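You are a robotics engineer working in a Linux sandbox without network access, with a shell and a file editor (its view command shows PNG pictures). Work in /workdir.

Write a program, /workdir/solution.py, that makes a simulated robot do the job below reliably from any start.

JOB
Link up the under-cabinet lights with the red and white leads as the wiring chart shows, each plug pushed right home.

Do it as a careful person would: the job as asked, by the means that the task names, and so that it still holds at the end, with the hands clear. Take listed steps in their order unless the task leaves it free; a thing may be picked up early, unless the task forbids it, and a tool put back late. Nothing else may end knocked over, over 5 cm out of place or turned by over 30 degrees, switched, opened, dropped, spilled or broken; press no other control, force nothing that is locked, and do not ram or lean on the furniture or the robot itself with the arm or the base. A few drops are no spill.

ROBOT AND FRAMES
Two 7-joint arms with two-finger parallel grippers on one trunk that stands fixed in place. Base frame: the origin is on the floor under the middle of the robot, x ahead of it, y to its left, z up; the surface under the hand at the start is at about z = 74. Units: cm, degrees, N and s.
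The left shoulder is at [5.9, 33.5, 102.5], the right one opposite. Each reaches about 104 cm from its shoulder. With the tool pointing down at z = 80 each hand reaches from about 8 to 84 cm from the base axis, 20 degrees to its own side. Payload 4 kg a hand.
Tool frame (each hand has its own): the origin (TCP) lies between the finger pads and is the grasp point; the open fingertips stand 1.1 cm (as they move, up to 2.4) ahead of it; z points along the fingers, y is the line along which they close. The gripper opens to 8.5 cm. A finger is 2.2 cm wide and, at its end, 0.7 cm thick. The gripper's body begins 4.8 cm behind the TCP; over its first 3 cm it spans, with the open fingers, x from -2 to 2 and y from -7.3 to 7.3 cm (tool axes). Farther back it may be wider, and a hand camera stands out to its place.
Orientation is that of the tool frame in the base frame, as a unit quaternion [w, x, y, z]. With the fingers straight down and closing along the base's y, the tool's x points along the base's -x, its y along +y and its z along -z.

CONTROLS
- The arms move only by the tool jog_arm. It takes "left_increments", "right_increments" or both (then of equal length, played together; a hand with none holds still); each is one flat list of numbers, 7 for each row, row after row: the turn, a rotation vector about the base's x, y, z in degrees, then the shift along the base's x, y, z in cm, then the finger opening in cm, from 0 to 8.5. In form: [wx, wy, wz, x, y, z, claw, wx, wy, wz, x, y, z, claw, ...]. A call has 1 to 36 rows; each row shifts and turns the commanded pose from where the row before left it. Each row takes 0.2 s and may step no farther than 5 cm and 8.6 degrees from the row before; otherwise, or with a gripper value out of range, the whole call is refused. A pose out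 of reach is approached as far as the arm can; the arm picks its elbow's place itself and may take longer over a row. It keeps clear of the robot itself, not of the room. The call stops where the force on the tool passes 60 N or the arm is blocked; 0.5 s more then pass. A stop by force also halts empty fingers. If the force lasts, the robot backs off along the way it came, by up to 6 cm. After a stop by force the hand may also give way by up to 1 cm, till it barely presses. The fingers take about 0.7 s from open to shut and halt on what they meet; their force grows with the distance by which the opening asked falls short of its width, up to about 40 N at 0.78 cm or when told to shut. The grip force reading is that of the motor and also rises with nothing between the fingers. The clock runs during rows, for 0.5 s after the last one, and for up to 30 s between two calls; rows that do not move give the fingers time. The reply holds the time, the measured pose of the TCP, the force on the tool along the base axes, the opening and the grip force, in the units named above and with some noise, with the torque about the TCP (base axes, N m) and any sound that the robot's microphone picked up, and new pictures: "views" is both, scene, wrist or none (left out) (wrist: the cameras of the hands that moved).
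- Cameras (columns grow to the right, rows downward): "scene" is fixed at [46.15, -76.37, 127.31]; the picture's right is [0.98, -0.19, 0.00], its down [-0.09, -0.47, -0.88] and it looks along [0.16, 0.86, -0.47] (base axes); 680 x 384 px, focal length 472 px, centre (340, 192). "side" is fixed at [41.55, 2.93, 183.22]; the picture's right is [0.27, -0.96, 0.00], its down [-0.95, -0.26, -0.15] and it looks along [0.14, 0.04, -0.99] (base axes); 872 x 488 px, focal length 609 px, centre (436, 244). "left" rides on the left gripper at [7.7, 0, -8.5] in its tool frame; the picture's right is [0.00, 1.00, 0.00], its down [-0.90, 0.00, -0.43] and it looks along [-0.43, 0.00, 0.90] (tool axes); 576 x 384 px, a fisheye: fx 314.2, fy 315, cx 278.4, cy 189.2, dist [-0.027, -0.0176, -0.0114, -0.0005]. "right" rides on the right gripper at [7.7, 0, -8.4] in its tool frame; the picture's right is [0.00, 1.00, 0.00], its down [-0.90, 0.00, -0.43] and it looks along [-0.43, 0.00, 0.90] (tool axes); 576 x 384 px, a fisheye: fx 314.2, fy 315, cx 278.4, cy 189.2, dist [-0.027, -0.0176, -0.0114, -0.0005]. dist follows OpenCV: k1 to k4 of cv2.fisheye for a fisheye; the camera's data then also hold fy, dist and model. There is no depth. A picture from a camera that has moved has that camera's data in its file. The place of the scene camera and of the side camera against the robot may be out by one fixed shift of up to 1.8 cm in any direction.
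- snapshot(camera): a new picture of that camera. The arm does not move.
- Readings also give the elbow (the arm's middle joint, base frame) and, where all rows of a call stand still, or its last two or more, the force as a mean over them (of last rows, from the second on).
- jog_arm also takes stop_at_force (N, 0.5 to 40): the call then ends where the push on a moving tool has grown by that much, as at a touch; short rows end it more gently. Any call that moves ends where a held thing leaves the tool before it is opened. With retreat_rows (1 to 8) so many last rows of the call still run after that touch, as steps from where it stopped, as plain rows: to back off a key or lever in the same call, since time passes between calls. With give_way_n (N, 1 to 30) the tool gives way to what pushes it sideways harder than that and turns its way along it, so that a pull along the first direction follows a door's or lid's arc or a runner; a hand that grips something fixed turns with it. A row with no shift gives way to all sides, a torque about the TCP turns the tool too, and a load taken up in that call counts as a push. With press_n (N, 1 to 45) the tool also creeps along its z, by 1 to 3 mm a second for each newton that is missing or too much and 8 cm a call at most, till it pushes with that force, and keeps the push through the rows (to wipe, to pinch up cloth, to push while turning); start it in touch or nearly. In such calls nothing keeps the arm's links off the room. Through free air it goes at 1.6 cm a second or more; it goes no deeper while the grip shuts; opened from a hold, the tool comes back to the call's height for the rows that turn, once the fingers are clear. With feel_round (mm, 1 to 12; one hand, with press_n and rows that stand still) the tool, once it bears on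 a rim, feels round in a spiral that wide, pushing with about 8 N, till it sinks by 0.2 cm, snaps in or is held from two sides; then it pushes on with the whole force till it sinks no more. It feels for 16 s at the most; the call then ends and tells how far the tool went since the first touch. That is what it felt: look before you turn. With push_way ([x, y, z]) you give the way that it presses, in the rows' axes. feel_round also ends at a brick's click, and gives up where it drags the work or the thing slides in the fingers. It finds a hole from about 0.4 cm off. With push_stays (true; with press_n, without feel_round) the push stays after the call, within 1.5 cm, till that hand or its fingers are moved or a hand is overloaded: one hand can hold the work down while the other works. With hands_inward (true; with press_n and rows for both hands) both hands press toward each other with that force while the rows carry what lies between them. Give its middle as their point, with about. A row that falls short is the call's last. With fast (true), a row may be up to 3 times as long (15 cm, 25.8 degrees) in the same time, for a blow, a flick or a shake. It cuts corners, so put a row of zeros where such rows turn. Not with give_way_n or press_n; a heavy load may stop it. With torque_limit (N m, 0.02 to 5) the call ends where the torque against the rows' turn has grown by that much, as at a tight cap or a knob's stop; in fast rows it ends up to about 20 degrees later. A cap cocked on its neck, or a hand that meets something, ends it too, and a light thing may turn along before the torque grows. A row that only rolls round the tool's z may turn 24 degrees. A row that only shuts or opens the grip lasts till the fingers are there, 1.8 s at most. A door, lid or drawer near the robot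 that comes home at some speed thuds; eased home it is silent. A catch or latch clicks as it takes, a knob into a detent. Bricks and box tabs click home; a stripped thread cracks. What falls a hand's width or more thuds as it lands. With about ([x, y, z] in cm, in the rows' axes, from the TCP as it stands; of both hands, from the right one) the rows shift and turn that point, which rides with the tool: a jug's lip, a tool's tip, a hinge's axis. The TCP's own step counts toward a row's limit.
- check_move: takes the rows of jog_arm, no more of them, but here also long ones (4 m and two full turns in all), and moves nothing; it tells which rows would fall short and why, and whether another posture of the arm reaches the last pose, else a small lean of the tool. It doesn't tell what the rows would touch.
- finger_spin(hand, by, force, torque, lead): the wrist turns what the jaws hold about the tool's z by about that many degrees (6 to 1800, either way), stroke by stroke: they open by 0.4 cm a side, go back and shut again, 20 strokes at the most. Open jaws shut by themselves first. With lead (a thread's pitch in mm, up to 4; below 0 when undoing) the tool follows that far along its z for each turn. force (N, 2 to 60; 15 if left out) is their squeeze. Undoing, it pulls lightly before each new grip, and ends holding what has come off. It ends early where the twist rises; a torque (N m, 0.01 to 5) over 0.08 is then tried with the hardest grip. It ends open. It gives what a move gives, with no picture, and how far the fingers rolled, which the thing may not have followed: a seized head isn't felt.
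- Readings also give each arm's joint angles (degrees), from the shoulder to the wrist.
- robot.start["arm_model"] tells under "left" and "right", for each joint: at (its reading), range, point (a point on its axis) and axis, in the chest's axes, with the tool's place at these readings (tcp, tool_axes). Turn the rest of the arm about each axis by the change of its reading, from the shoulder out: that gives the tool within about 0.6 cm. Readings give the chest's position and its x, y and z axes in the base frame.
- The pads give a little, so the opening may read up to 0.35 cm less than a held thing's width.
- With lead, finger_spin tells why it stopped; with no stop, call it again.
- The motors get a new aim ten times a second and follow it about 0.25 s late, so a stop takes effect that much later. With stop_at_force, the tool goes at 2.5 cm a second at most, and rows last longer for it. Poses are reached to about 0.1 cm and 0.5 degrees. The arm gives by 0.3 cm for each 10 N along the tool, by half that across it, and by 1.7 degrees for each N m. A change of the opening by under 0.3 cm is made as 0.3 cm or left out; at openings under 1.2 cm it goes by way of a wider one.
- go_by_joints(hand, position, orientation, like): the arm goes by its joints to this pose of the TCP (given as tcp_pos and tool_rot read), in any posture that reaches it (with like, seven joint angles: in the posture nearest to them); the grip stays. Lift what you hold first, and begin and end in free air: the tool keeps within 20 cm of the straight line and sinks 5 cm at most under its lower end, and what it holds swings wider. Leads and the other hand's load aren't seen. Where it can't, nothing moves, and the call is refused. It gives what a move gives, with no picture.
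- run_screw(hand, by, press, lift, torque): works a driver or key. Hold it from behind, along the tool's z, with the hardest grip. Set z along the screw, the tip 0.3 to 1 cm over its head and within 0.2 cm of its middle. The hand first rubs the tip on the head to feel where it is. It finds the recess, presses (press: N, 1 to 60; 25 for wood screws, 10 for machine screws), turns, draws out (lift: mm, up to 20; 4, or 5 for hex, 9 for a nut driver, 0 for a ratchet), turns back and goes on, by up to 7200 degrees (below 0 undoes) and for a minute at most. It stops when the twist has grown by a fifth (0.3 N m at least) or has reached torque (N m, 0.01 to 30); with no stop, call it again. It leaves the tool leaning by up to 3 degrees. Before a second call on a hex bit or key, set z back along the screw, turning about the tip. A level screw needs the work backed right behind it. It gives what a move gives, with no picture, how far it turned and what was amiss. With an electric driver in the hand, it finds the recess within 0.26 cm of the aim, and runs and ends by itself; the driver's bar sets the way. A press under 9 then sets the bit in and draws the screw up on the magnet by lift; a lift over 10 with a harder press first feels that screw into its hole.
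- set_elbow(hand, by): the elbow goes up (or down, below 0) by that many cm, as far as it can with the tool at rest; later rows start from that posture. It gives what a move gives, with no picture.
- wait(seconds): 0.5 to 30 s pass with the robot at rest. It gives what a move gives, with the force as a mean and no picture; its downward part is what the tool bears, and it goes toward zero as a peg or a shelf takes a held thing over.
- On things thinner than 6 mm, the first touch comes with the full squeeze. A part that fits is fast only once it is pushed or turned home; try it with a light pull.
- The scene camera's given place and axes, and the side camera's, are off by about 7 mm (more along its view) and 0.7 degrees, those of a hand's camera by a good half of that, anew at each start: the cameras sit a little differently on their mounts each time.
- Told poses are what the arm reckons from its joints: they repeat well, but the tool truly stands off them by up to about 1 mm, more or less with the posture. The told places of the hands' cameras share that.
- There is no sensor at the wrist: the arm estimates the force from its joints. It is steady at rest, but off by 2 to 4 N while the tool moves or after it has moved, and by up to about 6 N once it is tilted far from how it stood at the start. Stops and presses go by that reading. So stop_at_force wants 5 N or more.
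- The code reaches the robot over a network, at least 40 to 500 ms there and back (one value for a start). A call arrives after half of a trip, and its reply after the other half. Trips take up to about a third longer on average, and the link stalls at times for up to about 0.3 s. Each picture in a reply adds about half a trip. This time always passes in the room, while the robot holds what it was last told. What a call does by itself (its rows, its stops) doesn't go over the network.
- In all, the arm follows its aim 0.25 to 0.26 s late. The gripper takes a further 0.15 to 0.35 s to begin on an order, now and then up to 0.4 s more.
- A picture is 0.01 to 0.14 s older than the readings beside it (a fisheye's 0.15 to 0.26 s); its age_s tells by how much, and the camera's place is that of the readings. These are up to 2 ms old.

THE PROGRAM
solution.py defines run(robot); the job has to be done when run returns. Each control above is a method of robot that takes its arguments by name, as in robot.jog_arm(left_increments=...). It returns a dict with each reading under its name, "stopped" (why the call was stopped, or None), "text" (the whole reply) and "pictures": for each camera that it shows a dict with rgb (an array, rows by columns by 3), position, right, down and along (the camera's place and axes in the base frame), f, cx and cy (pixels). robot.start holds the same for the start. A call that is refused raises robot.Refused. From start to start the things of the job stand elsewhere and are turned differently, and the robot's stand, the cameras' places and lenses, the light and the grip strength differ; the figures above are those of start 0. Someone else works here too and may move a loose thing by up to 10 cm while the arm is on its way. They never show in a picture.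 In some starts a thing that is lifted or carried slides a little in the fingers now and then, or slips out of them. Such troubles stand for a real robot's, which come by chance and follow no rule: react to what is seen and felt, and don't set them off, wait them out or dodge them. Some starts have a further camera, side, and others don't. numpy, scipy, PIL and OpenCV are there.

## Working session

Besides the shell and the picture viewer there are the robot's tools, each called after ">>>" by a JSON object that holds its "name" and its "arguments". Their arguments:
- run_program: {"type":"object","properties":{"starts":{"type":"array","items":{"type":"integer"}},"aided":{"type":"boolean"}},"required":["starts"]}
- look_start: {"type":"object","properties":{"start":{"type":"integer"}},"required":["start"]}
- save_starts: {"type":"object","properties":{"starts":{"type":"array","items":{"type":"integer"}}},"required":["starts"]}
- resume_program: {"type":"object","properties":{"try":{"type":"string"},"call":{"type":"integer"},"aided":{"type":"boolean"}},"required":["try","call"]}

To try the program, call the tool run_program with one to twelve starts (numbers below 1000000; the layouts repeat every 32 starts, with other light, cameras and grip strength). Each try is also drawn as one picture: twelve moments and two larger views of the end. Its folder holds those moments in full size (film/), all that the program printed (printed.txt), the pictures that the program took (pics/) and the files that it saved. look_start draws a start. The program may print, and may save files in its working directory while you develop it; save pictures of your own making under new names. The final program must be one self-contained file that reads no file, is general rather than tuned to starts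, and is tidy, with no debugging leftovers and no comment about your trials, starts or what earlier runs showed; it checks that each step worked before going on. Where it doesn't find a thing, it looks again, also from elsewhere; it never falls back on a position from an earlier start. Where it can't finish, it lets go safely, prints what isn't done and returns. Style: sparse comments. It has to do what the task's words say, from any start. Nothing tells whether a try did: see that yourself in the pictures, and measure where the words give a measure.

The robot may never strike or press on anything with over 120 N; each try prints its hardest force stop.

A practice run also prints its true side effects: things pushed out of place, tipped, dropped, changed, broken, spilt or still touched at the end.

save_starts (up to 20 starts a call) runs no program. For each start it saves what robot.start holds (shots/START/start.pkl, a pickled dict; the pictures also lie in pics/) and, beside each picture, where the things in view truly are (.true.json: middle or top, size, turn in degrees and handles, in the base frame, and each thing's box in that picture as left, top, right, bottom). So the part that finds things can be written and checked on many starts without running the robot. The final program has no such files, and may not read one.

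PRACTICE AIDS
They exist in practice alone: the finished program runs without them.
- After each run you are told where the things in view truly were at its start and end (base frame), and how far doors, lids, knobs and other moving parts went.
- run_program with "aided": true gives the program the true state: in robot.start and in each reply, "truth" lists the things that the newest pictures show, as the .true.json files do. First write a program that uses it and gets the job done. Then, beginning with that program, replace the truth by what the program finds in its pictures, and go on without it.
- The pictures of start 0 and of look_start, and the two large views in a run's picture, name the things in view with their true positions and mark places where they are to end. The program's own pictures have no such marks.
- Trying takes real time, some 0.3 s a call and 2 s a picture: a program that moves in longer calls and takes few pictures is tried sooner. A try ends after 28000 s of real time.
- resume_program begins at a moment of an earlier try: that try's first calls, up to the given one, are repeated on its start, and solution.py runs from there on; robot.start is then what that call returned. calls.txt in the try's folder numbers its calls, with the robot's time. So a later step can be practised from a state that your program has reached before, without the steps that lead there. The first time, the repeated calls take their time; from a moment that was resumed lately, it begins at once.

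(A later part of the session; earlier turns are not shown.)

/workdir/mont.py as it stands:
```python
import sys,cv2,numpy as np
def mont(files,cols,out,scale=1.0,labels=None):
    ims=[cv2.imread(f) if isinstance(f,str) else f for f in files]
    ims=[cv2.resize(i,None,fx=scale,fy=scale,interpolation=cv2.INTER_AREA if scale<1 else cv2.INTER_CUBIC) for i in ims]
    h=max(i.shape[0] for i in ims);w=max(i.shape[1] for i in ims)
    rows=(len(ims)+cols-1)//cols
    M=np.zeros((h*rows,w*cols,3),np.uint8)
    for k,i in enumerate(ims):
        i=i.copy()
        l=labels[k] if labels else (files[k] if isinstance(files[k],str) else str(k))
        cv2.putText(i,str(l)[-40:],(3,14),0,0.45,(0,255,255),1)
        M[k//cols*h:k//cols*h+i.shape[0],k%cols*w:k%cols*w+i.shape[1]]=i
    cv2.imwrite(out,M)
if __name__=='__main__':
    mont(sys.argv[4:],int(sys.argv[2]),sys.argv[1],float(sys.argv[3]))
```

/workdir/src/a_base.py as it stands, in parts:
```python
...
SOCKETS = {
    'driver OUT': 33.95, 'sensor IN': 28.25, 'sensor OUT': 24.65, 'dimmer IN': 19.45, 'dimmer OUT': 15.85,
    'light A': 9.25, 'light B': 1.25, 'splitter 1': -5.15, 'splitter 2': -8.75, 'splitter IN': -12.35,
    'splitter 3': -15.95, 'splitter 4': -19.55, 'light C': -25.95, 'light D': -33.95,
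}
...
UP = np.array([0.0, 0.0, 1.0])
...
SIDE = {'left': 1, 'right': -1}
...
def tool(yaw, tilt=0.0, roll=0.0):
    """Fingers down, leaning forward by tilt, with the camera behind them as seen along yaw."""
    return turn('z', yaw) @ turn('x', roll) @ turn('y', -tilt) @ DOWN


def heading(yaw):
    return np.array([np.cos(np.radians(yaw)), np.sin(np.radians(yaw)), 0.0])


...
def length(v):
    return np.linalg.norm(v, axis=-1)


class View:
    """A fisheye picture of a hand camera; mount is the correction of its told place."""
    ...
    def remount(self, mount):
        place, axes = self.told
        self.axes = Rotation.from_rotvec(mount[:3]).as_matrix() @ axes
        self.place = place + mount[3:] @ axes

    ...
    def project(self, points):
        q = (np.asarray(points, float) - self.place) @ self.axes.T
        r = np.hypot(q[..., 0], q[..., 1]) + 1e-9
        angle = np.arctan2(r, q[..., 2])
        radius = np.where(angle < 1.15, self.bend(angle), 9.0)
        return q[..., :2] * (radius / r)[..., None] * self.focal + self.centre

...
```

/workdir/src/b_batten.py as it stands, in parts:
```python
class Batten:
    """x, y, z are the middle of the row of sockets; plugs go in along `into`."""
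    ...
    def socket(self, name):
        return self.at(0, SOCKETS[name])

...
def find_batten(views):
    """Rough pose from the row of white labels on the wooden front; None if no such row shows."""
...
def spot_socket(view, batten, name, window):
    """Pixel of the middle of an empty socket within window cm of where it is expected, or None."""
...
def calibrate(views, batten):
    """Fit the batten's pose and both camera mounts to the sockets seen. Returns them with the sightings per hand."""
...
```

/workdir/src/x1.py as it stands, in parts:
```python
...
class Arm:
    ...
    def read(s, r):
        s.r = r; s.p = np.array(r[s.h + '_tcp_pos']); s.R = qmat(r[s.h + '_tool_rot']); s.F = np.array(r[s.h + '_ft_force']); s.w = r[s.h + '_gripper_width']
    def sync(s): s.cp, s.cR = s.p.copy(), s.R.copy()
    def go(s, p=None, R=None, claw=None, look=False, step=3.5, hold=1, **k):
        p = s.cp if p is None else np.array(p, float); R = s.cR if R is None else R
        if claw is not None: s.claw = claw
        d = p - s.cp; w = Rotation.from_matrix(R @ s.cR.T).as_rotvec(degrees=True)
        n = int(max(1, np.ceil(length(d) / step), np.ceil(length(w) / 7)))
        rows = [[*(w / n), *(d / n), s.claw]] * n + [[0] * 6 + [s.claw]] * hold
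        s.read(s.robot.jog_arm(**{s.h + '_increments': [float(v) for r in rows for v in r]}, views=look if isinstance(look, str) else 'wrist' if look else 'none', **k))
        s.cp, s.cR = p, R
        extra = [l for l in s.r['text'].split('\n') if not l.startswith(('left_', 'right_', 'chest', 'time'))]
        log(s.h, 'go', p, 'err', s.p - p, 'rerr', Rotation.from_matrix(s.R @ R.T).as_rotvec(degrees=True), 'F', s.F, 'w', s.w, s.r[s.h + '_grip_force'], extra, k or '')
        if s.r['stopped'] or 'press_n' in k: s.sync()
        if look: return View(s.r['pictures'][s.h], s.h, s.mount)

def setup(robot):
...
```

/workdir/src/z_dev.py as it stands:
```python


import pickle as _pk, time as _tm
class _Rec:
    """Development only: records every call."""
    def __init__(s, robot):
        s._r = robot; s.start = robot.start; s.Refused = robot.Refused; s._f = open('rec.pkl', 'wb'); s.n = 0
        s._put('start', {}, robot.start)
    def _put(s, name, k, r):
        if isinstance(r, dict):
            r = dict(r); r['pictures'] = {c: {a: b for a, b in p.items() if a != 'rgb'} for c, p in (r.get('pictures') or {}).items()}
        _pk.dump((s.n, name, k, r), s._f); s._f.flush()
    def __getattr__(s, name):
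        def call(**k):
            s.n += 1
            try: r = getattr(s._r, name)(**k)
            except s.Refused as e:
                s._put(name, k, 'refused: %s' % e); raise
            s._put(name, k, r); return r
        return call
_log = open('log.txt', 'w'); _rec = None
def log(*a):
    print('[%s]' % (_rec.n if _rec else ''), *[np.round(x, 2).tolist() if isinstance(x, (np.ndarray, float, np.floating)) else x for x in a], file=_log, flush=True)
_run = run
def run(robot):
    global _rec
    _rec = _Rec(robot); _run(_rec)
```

```bash
cd /workdir; R=$(ls -d runs/* | tail -1); echo $R; tail -n +17 $R/log.txt | cut -c1-420 | sed 's/left joints allow a turn about the tool.s z of//; s/, /,/g'
```

```text
runs/005_start0
[17] right go [63.75,-8.2,86.1] err [-0.02,-0.03,0.0] rerr [0.01,-0.27,0.09] F [-2.0,-0.9,1.0] w 8.52 0.0 ["right joints allow a turn about the tool's z of: [360.0,-50.0]"] 
[18] right go [50.0,-42.0,95.0] err [-0.07,0.0,-0.01] rerr [-0.11,0.11,0.0] F [0.0,-1.1,0.3] w 8.52 0.0 ["right joints allow a turn about the tool's z of: [360.0,-40.0]"] 
[18] [72.73,5.59,77.86] 0.14 [0.0,-0.0,0.0,0.67,-0.14,0.42] [-0.01,0.0,0.01,-0.02,0.0,-0.76] {'left': 32,'right': 30}
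[19] left go [68.5,25.0,79.0] err [0.02,-0.04,-0.03] rerr [-0.11,0.23,0.0] F [0.4,0.8,0.8] w 8.52 0.1 [": [30.0,-360.0]"] 
[20] left go [68.5,25.0,74.5] err [0.03,0.0,0.57] rerr [0.0,0.23,0.0] F [1.9,2.6,2.6] w 8.52 0.2 [": [30.0,-360.0]","stopped in row 23 (left hand): the force on the tool changed by as much as was asked; the commanded pose now lies on the row's line,as far along as the tool got"] {'stop_at_force': 6}
[21] left go [68.53,25.0,75.07] err [0.01,-0.01,0.0] rerr [0.0,0.0,0.0] F [2.2,2.4,2.1] w 8.52 0.3 [": [30.0,-360.0]"] 
[22] left go [68.5,25.0,79.0] err [0.0,-0.02,0.03] rerr [-0.11,-0.34,-0.11] F [-1.0,0.5,1.0] w 2.83 0.1 [": [30.0,-360.0]"] 
[23] left go [68.5,25.0,74.5] err [-0.06,-0.01,1.86] rerr [-0.11,-0.34,0.0] F [0.4,-0.2,2.5] w 2.83 0.2 [": [30.0,-360.0]","stopped in row 17 (left hand): the force on the tool changed by as much as was asked; the commanded pose now lies on the row's line,as far along as the tool got"] {'stop_at_force': 6}
[24] left go [68.44,24.99,76.36] err [0.02,-0.01,0.01] rerr [0.0,-0.11,-0.11] F [0.7,-0.4,1.6] w 2.83 0.0 [": [30.0,-360.0]"] 
[25] left go [68.5,25.0,79.0] err [0.01,0.04,0.01] rerr [0.0,0.11,-0.11] F [0.3,-0.1,1.1] w 1.32 0.1 [": [30.0,-360.0]"] 
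[26] left go [68.5,25.0,74.5] err [0.05,0.0,1.93] rerr [0.0,0.11,0.0] F [0.4,2.2,1.8] w 1.32 0.1 [": [30.0,-360.0]","stopped in row 16 (left hand): the force on the tool changed by as much as was asked; the commanded pose now lies on the row's line,as far along as the tool got"] {'stop_at_force': 6}
[27] left go [68.55,25.0,76.43] err [0.01,-0.01,0.0] rerr [-0.0,-0.0,-0.11] F [0.6,2.0,1.3] w 1.32 0.1 [": [30.0,-360.0]"] 
[28] left go [66.0,30.0,84.0] err [-0.02,0.06,-0.05] rerr [0.11,0.11,-0.0] F [-0.7,1.5,0.0] w 1.32 0.1 [": [30.0,-360.0]"] 
[29] left go [62.73,41.12,84.0] err [-0.03,0.03,-0.02] rerr [-0.07,0.11,0.17] F [0.4,-0.1,0.4] w 3.04 0.1 [": [50.0,-360.0]"] 
[29] {'name': 'barrel plug','centre': [65.6,42.0,74.6],'size': [1.3,1.3,4.6],'yaw': -73.0,'tilt': 90,'foot_top_z': [74.0,75.3]}
[30] left go [64.72,41.73,79.52] err [0.01,-0.03,-0.01] rerr [-0.17,0.11,0.03] F [-2.7,1.5,1.1] w 3.04 0.1 [": [50.0,-360.0]"] 
[31] left go [64.72,41.73,76.52] err [-0.04,-0.01,0.06] rerr [-0.07,0.11,0.17] F [1.0,0.4,0.0] w 3.0 0.1 [": [50.0,-360.0]"] 
[32] left go [64.72,41.73,76.52] err [-0.06,0.09,0.12] rerr [-0.05,-0.01,0.17] F [1.0,0.5,2.7] w 1.27 39.5 [": [50.0,-360.0]"] 
[33] left go [64.72,41.73,81.52] err [0.01,-0.01,0.04] rerr [-0.07,0.11,0.17] F [0.3,0.4,-0.5] w 1.27 39.5 [": [50.0,-360.0]"] 
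[34] left go [67.39,39.62,80.09] err [-0.03,0.06,-0.08] rerr [-0.04,-0.06,0.2] F [0.8,0.5,-0.6] w 1.27 39.6 [": [30.0,-360.0]"] 
[35] left go [69.09,39.63,80.09] err [-0.08,-0.02,-0.02] rerr [-0.04,-0.17,0.2] F [-1.7,0.2,-0.3] w 1.27 39.6 [": [30.0,-360.0]"] 
[36] left go [69.49,39.63,80.09] err [-0.0,-0.18,-0.01] rerr [-0.14,-0.06,0.07] F [-0.8,-4.9,-0.3] w 1.27 39.8 [": [30.0,-360.0]"] 
[37] left go [69.79,39.63,80.09] err [-0.11,-0.13,0.01] rerr [0.23,0.07,-0.11] F [-2.6,-1.3,1.1] w 1.27 40.0 [": [30.0,-360.0]"] 
[38] left go [70.09,39.63,80.09] err [-0.26,-0.13,0.01] rerr [0.34,0.3,-0.1] F [-6.0,-0.4,2.9] w 1.27 39.3 [": [30.0,-360.0]"] 
[39] left go [70.29,39.63,80.09] err [-0.4,-0.14,0.02] rerr [0.34,0.41,-0.1] F [-8.4,-0.4,3.1] w 1.27 39.8 [": [30.0,-360.0]"] 
[40] left go [70.49,39.63,80.09] err [-0.51,-0.15,0.03] rerr [0.33,0.52,0.02] F [-11.0,-0.3,5.0] w 1.27 39.7 [": [30.0,-360.0]"] 
[41] left go [70.69,39.63,80.09] err [-0.63,-0.13,0.03] rerr [0.34,0.75,-0.1] F [-13.9,-1.1,4.6] w 1.27 40.3 [": [30.0,-360.0]"] 
[42] left go [70.89,39.63,80.09] err [-0.63,-0.14,0.02] rerr [0.34,0.64,-0.1] F [-13.7,-0.7,7.4] w 1.27 40.4 [": [30.0,-360.0]"] 
[43] left go [70.89,39.63,80.09] err [-0.63,-0.14,0.02] rerr [0.34,0.64,-0.1] F [-0.5,1.3,2.1] w 2.81 0.0 [": [30.0,-360.0]"] 
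[44] left go [69.89,39.63,85.09] err [-0.0,0.07,-0.07] rerr [0.21,0.07,0.0] F [0.8,2.6,-0.9] w 2.76 0.1 [": [30.0,-360.0]"] 
[44] [{'name': 'link lead','centre': [58.7,37.5,75.2],'corners': [[51.9,39.1,74.4],[51.7,35.5,74.2],[69.1,39.5,78.1],[69.1,39.5,78.1]],'top_z': 78.1},{'name': 'barrel plug','centre': [71.2,39.5,78.1],'size': [1.3,1.3,4.6],'yaw': -90.0,'tilt': 89,'foot_top_z': [77.4,78.8]},{'name': 'barrel plug','centre': [67.1,37.4,74.6],'size': [1.3,1.3,4.6],'yaw': -66.0,'tilt': 90,'foot_top_z': 
[45] left go [64.03,36.52,84.0] err [-0.0,-0.0,-0.01] rerr [-0.07,0.11,0.17] F [1.2,-0.6,-1.4] w 3.08 0.2 [": [60.0,-360.0]"] 
[45] {'name': 'barrel plug','centre': [67.1,37.4,74.6],'size': [1.3,1.3,4.6],'yaw': -66.0,'tilt': 90,'foot_top_z': [74.0,75.3]}
[46] left go [66.26,37.03,79.52] err [0.02,0.01,-0.03] rerr [-0.05,0.19,-0.02] F [0.9,0.0,-0.3] w 3.08 0.6 [": [60.0,-360.0]"] 
[47] left go [66.26,37.03,76.52] err [0.13,-0.03,0.19] rerr [0.14,-0.12,-0.12] F [0.4,0.0,5.6] w 3.08 0.1 [": [70.0,-360.0]"] 
[48] left go [66.26,37.03,76.52] err [0.04,-0.03,0.11] rerr [0.22,-0.23,0.36] F [1.0,1.2,4.0] w 1.32 39.6 [": [70.0,-360.0]"] 
[49] left go [66.26,37.03,81.52] err [-0.0,0.01,-0.02] rerr [0.06,-0.04,0.35] F [0.1,-0.4,-0.2] w 1.32 40.1 [": [60.0,-360.0]"] 
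[50] left go [67.46,33.78,80.08] err [-0.01,0.01,-0.02] rerr [0.05,0.07,0.33] F [1.3,2.3,0.6] w 1.32 39.4 [": [40.0,-360.0]"] 
[51] left go [69.16,33.79,80.08] err [-0.01,-0.08,-0.04] rerr [0.05,0.07,0.33] F [-1.3,1.1,-0.2] w 1.32 39.6 [": [40.0,-360.0]"] 
[52] left go [69.36,33.99,80.08] err [-0.04,-0.2,0.02] rerr [-0.16,0.07,0.18] F [-0.9,-0.3,-1.9] w 1.27 40.0 [": [40.0,-360.0]"] 
[53] left go [69.36,33.99,80.08] err [1.0,-0.18,0.21] rerr [0.32,4.09,0.02] F [-2.4,-1.8,1.9] w 1.27 39.6 [": [30.0,-360.0]",'the left tool went since the first touch: [0.85,-0.01,0.17]','heard: snap','stopped in row 6 (left hand): it sank and bears again,or is held from two sides; the commanded pose is now the measured one'] {'press_n': 30,'feel_round': 4
[54] left go [70.36,33.81,80.29] err [0.07,-0.03,-0.1] rerr [0.0,0.0,0.0] F [0.7,0.3,0.8] w 2.81 0.1 [": [30.0,-360.0]"] 
[55] left go [69.36,33.81,85.29] err [0.08,0.02,-0.02] rerr [-0.13,-0.0,0.1] F [1.6,2.3,-1.3] w 2.76 0.1 [": [30.0,-360.0]"] 
[55] [{'name': 'link lead','centre': [61.0,37.0,75.7],'corners': [[54.3,35.4,74.5],[69.2,33.8,78.4],[69.1,39.5,77.9],[54.4,39.0,74.2]],'top_z': 78.4},{'name': 'barrel plug','centre': [71.1,39.5,78.0],'size': [1.3,1.3,4.6],'yaw': -90.0,'tilt': 93,'foot_top_z': [77.2,78.8]},{'name': 'barrel plug','centre': [71.3,33.8,78.2],'size': [1.3,1.3,4.6],'yaw': -90.0,'tilt': 86,'foot_top_z': 
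[56] left go [62.0,35.0,92.0] err [0.03,-0.02,-0.01] rerr [-0.34,0.0,0.23] F [1.0,-0.5,1.0] w 8.52 0.0 [": [30.0,-360.0]"] 
```

```bash
cd /workdir && cat > pm.py <<'E'
import sys,glob
from mont import mont
run=glob.glob('runs/'+sys.argv[1]+'*')[-1] if '_' not in sys.argv[1] else 'runs/'+sys.argv[1]
fs=[]
for a in sys.argv[4:]:
    n,_,c=a.partition(':')
    lo,_,hi=n.partition('-')
    for k in range(int(lo),int(hi or lo)+1):
        fs+=sorted(f for f in glob.glob(f'{run}/pics/{k:03d}_*.png') if (c in f.split('/')[-1] if c else 'left' in f or 'right' in f))
mont(fs,int(sys.argv[2]),'v/a.png',float(sys.argv[3]),[f.split('/')[-1] for f in fs])
E
python3 pm.py 005 3 1 29 32 35 42 44 48 51 53 55 56 56:scene
```

```text
(no output)
```

View /workdir/v/a.png

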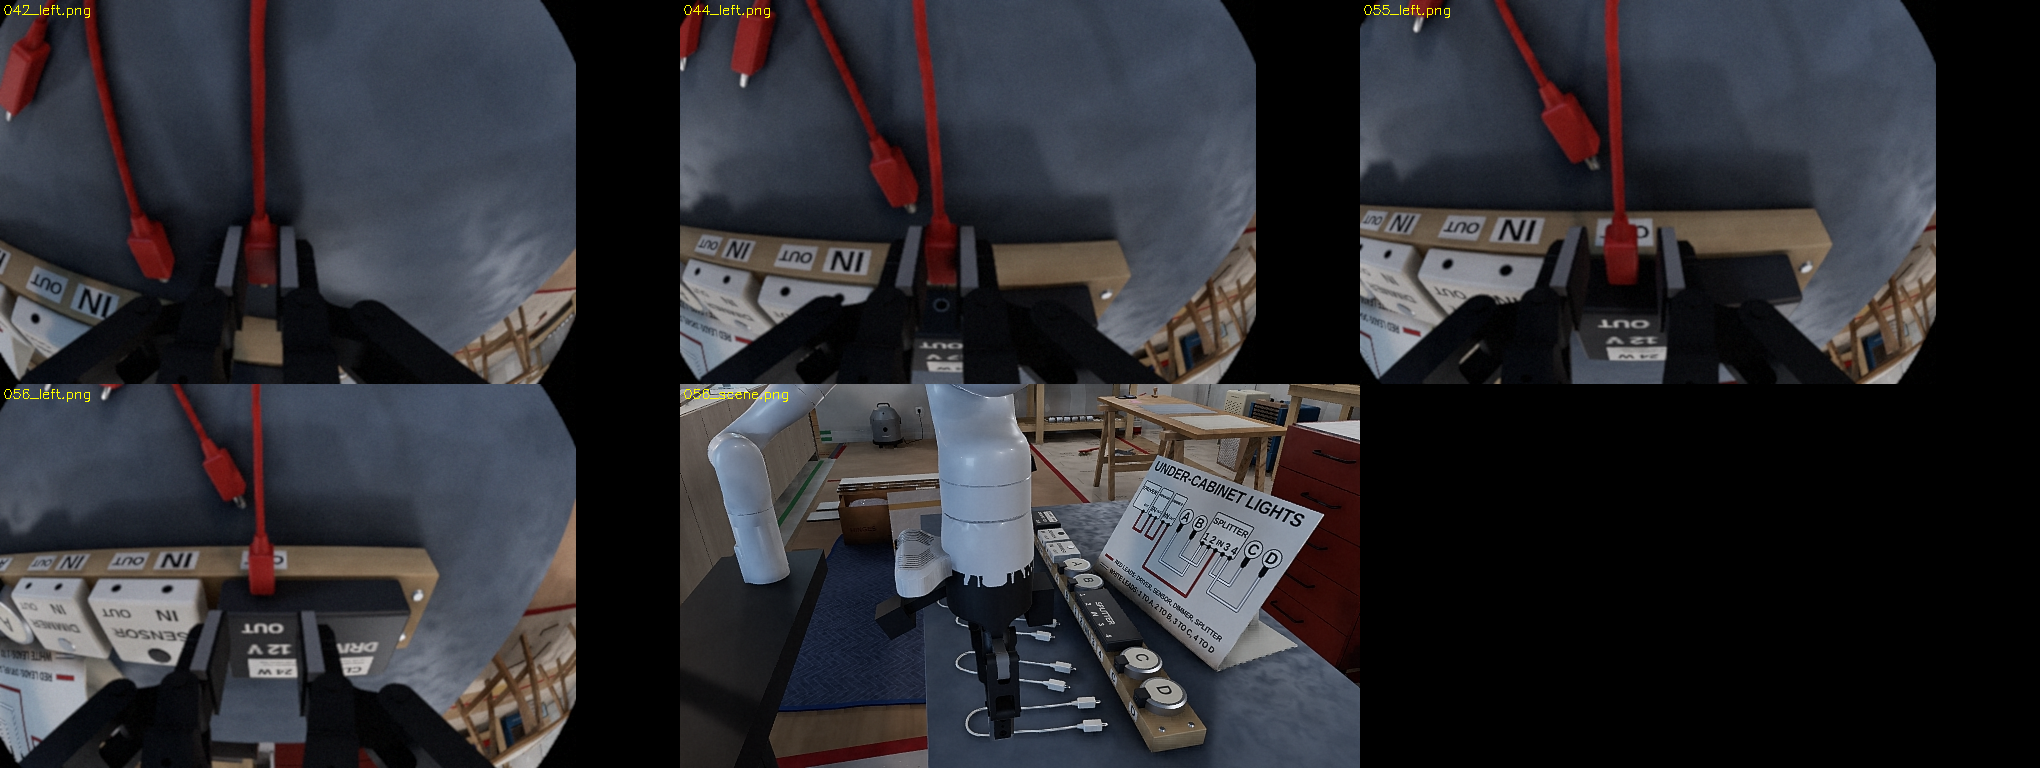

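```bash
cd /workdir && cat > rec.py <<'E'
import pickle,glob,cv2,os,json,numpy as np
def rundir(r): 
    if os.path.isdir(r): return r
    g=sorted(glob.glob(f'runs/{r}')) or sorted(glob.glob(f'runs/{r}*')); return g[0]
def load(run,images=True):
    "dict call number -> (name,args,reply); pictures get 'file' (and rgb)"
    run=rundir(run);R={};f=open(run+'/rec.pkl','rb')
    files={}
    for p in sorted(glob.glob(run+'/pics/*.png'),key=lambda p:int(os.path.basename(p).split('_')[0])):
        files.setdefault(os.path.basename(p)[:-4].split('_')[1],[]).append(p)
    while 1:
        try:n,name,k,r=pickle.load(f)
        except EOFError:break
        if isinstance(r,dict):
            for c,p in r['pictures'].items():
                while files.get(c):
                    fn=files[c].pop(0)
                    if np.allclose(json.load(open(fn[:-4]+'.json'))['position'],p['position'],atol=0.011):
                        p['file']=fn
                        if images:p['rgb']=cv2.imread(fn)[...,::-1].copy()
                        break
        R[n]=(name,k,r)
    return R
E
cat > pm.py <<'E'
"pm.py RUN COLS SCALE calls(n, a-b, n:cam)... [crop=x0,y0,x1,y1]"
import sys,rec,cv2
from mont import mont
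R=rec.load(sys.argv[1],False);fs=[];ls=[];crop=None
for a in sys.argv[4:]:
    if a.startswith('crop='):crop=list(map(int,a[5:].split(',')));continue
    n,_,c=a.partition(':')
    lo,_,hi=n.partition('-')
    for k in range(int(lo),int(hi or lo)+1):
        if k in R and isinstance(R[k][2],dict):
          for cam,p in R[k][2]['pictures'].items():
            if (cam==c if c else cam in('left','right')) and 'file' in p: fs.append(cv2.imread(p['file']));ls.append(f'{k} {cam}')
if crop:fs=[f[crop[1]:crop[3],crop[0]:crop[2]] for f in fs]
mont(fs,int(sys.argv[2]),'v/a.png',float(sys.argv[3]),ls)
E
python3 pm.py 005 4 2.2 31 32 34 35 37 42 43 44 47 48 50 51 53 54 55 56 crop=170,190,370,340
cat > t.py <<'E'
import rec
exec(open('src/a_base.py').read()+open('src/b_batten.py').read())
R=rec.load('005')
V=[View(p,h,np.zeros(6)) for n in range(1,19) for h,p in R[n][2]['pictures'].items()]
b=find_batten(V[:2]);print(b.middle,b.yaw)
b2,m,c=calibrate(V[2:],b)
print(np.round(b2.middle,2),round(b2.yaw,2),[np.round(np.r_[np.degrees(v[:3]),v[3:]],2).tolist() for v in m.values()],[int(v) for v in c.values()])
he={'left':np.r_[np.radians([0.33,-0.01,0.03]),0.6797,-0.0957,0.2949],'right':np.r_[np.radians([0.19,0.15,0.15]),-0.0715,-0.2966,-0.8622]}
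b=Batten(72.73,5.53,78.09,0)
for v in V[2:]:
    v.remount(he[v.hand])
    e=[v.project(b.socket(n))-p for n in SOCKETS if (p:=spot_socket(v,b,n,0.5)) is not None]
    print(v.hand,len(e),np.round(np.mean(e,0),2),np.round(np.std(e,0),2))
E
python3 t.py
```

```text
[72.75  4.8  78.1 ] 1.7763568394002505e-14
[72.73  5.59 77.86] 0.14 [[0.01, -0.1, 0.16, 0.67, -0.14, 0.42], [-0.79, 0.12, 0.34, -0.02, 0.0, -0.76]] [32, 30]
left 4 [-0.91 -0.39] [0.13 0.23]
left 5 [-0.36  1.77] [0.09 0.21]
left 5 [-0.18  0.62] [0.11 0.26]
left 3 [0.31 0.07] [0.1  0.01]
left 6 [-0.01 -0.35] [0.14 0.07]
left 5 [1.03 0.38] [0.34 0.05]
left 4 [-2.7  -0.18] [0.15 0.35]
right 5 [0.18 1.71] [0.23 0.09]
right 5 [0.39 1.25] [0.17 0.24]
right 7 [0.24 0.66] [0.23 0.43]
right 1 [0.71 0.21] [0. 0.]
right 6 [-1.46  0.02] [0.16 0.13]
right 5 [2.07 0.59] [0.42 0.25]
right 4 [-0.32 -0.75] [0.14 0.08]
```

View /workdir/v/a.png

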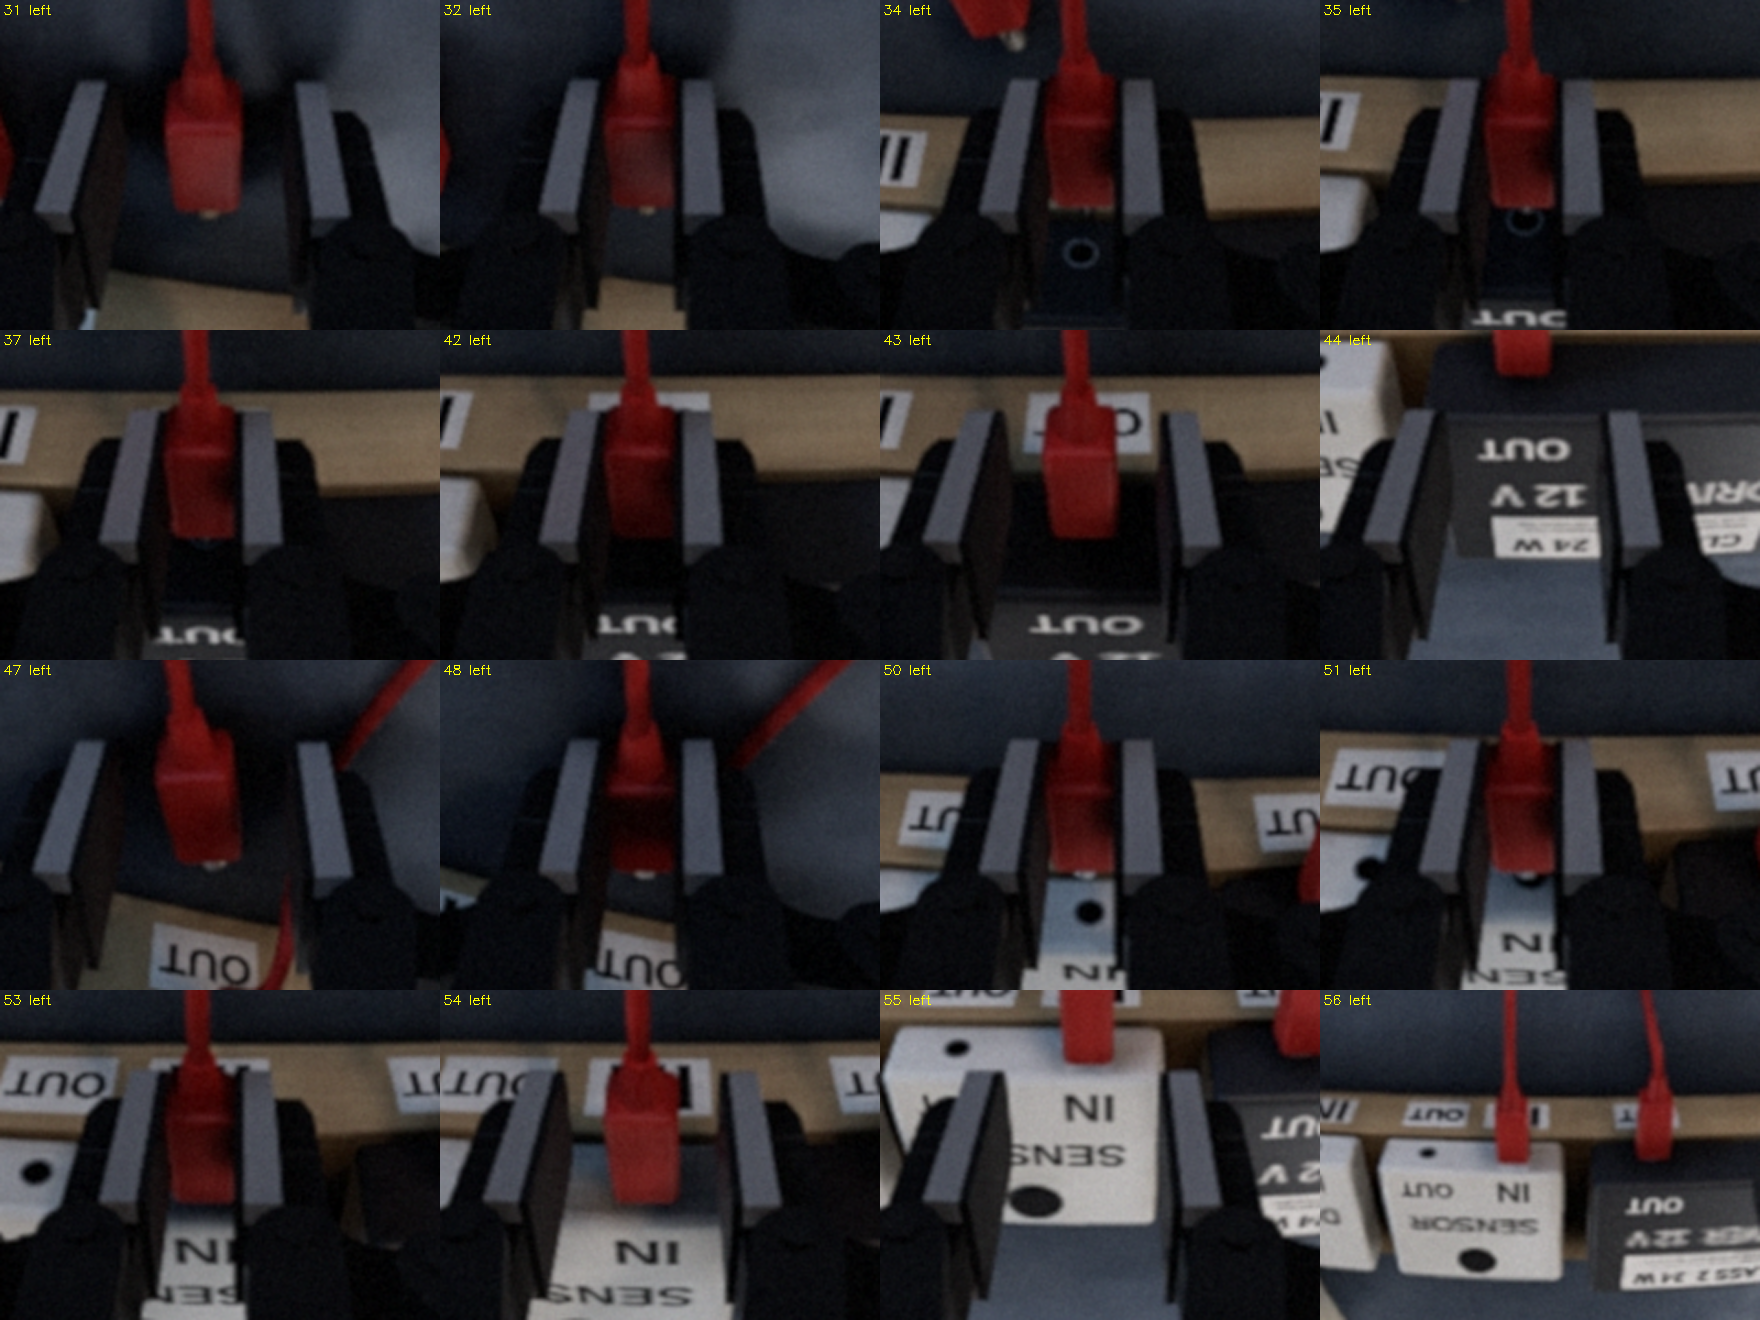

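```bash
cd /workdir
sed -i 's/rows = \[\[\*(w \/ n), \*(d \/ n), s.claw\]\] \* n + \[\[0\] \* 6 + \[s.claw\]\] \* hold/rows = [[*(w \/ n), *(d \/ n), s.claw]] * n + [[0] * 6 + [s.claw]] * (max(hold, 4) if look and not k else hold)/' src/x1.py
sed -i "s/if not l.startswith(('left_', 'right_', 'chest', 'time'))/if not l.startswith(('left_', 'right_', 'chest', 'time', 'left joints', 'right joints'))/" src/x1.py
cat > src/x2.py <<'E'
TILT = 12
def run(robot):
    A, b = setup(robot)
    jobs = [([65.6, 42.0], 'driver OUT', 'left', 'step', 0, 0), ([66.9, 37.4], 'sensor IN', 'left', 'press', 0, 0),
            ([59.6, 31.7], 'sensor OUT', 'left', 'step', 0.3, 0), ([57.5, 27.1], 'dimmer IN', 'left', 'press', 0, 0.3),
            ([63.2, 12.5], 'light A', 'left', 'force', 0, -0.3), ([62.5, 7.7], 'splitter 1', 'right', 'force', 0, 0),
            ([66.5, -1.2], 'light B', 'right', 'step', 0, 0), ([64.3, -5.4], 'splitter 2', 'right', 'step', -0.45, 0),
            ([65.4, -15], 'splitter 3', 'right', 'press', 0, 0), ([63.2, -19.4], 'light C', 'right', 'press', 0, 0),
            ([66.9, -24], 'splitter 4', 'right', 'force', 0, 0), ([65.9, -28.6], 'light D', 'right', 'force', 0, 0),
            ([58.1, 17.6], 'dimmer OUT', 'left', 'force', 0, 0), ([55.9, 13.3], 'splitter IN', 'left', 'force', 0, 0)]
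    last = 'left'
    for ctr, name, h, how, oy, oz in jobs:
        a = A[h]; log('=====', name, how, oy, oz)
        if h != last: A[last].go([50, 42 * SIDE[last], 95], tool(0)); last = h
        def plug(ctr):
            T = [t for t in a.r['truth'] if t['name'] == 'barrel plug']
            return min(T, key=lambda t: length(np.array(t['centre'][:2]) - ctr) + 100 * (t['centre'][2] > 76))
        a.go(np.r_[ctr, 88] - [2, 0, 0], tool(0, 0), claw=3.0, look=True)
        t = plug(ctr); log(t)
        yaw = t['yaw'] + 90; R = tool(yaw, TILT)
        C = np.r_[t['centre'][:2], b.table + 0.65]
        tip = C - 0.3 * heading(yaw) - 0.2 * UP
        P = tip - 2.42 * R[:, 2]
        a.go(P + 5 * UP, R, look=True)
        a.go(P, step=1)
        a.go(claw=0.0, hold=5)
        local = R.T @ (C - a.p)
        a.go(P + 7 * UP, step=1.5, look=True)
        R = tool(b.yaw, TILT + (10 if name == 'splitter IN' else 0))
        S = b.socket(name)
        home = S - 1.3 * b.into - R @ local + oy * b.along + oz * UP
        a.go(home - 3 * b.into + 3 * UP, R, step=2)
        a.go(home - 3 * b.into, R, look=True, step=1.5)
        a.go(home - 1.3 * b.into, step=1)
        if how == 'step':
            for d in (0.6, 0, -0.4, -0.7, -1.0, -1.3, -1.6):
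                a.go(home - d * b.into, hold=3, step=0.15)
        elif how == 'press':
            a.go(home - 0.5 * b.into, step=0.2)
            a.go(hold=15, press_n=30, push_way=list(b.into))
        else:
            a.go(home + 1.8 * b.into, step=0.15, stop_at_force=30, hold=0)
            a.go(hold=3)
        a.go(hold=1, look=True)
        log([t for t in a.r['truth'] if t['name'] == 'barrel plug' and length(t['centre'] - S) < 3])
        a.sync()
        a.go(claw=2.8, hold=4)
        a.go(a.cp + 6 * UP - 1 * b.into, look='both')
        log([t for t in a.r['truth'] if t['name'] == 'barrel plug' and length(t['centre'] - S) < 3])
    a.go([50, 42 * SIDE[last], 95], tool(0, 0), claw=8.5, look='both')
E
cat src/a_base.py src/b_batten.py src/x1.py src/x2.py src/z_dev.py > solution.py
```

```text
(no output)
```

>>> {"name": "run_program", "arguments": {"starts": [0], "aided": true}}

```text
start 0: the program ran to its end; ended at 488 s after 223 calls; force stops 1, the hardest at 60 N; side effects: none; picture: runs/006_start0/film.png
truly, at the start (base frame, cm): link lead middle [55.8, 36.6, 74.2]; barrel plug middle [65.6, 42.0, 74.6], turned -73.0 degrees; barrel plug middle [66.9, 37.4, 74.6], turned -73.0 degrees; link lead middle [48.8, 34.3, 74.4]; barrel plug middle [59.6, 31.7, 74.7], turned -118.0 degrees; barrel plug middle [57.5, 27.1, 74.6], turned -113.0 degrees; link lead middle [47.3, 20.5, 74.2]; barrel plug middle [58.1, 17.6, 74.6], turned -118.0 degrees; barrel plug middle [55.9, 13.3, 74.6], turned -118.0 degrees; link lead middle [52.2, 12.1, 74.3]; barrel plug middle [63.2, 12.5, 74.6], turned -99.0 degrees; barrel plug middle [62.5, 7.7, 74.6], turned -99.0 degrees; link lead middle [55.7, 1.9, 74.2]; barrel plug middle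 [66.5, -1.2, 74.6], turned -118.0 degrees; barrel plug middle [64.3, -5.4, 74.6], turned -118.0 degrees; link lead middle [54.6, -12.1, 74.2]
truly, at the end (base frame, cm): link lead middle [59.2, 38.5, 74.8]; barrel plug middle [71.3, 39.5, 78.0], turned -90.0 degrees; barrel plug middle [67.3, 32.0, 74.6], turned -100.0 degrees; link lead middle [58.0, 37.5, 74.6]; barrel plug middle [70.5, 33.2, 74.6], turned -119.0 degrees; barrel plug middle [58.1, 25.2, 74.6], turned -160.0 degrees; link lead middle [57.6, -0.6, 75.5]; barrel plug middle [61.0, 13.4, 74.6], turned -33.0 degrees; barrel plug middle [70.1, -7.6, 75.6], turned -109.0 degrees; link lead middle [62.1, 0.5, 76.0]; barrel plug middle [67.6, 10.7, 74.6], turned -176.0 degrees; barrel plug middle [70.4, 2.1, 75.0], turned 14.0 degrees; link lead middle [68.0, -10.9, 77.3]; barrel plug middle [71.3, 6.7, 78.1], turned -86.0 degrees; barrel plug middle [71.4, -28.3, 78.1], turned -91.0 degrees; link lead middle [54.6, -12.1, 74.2]
```

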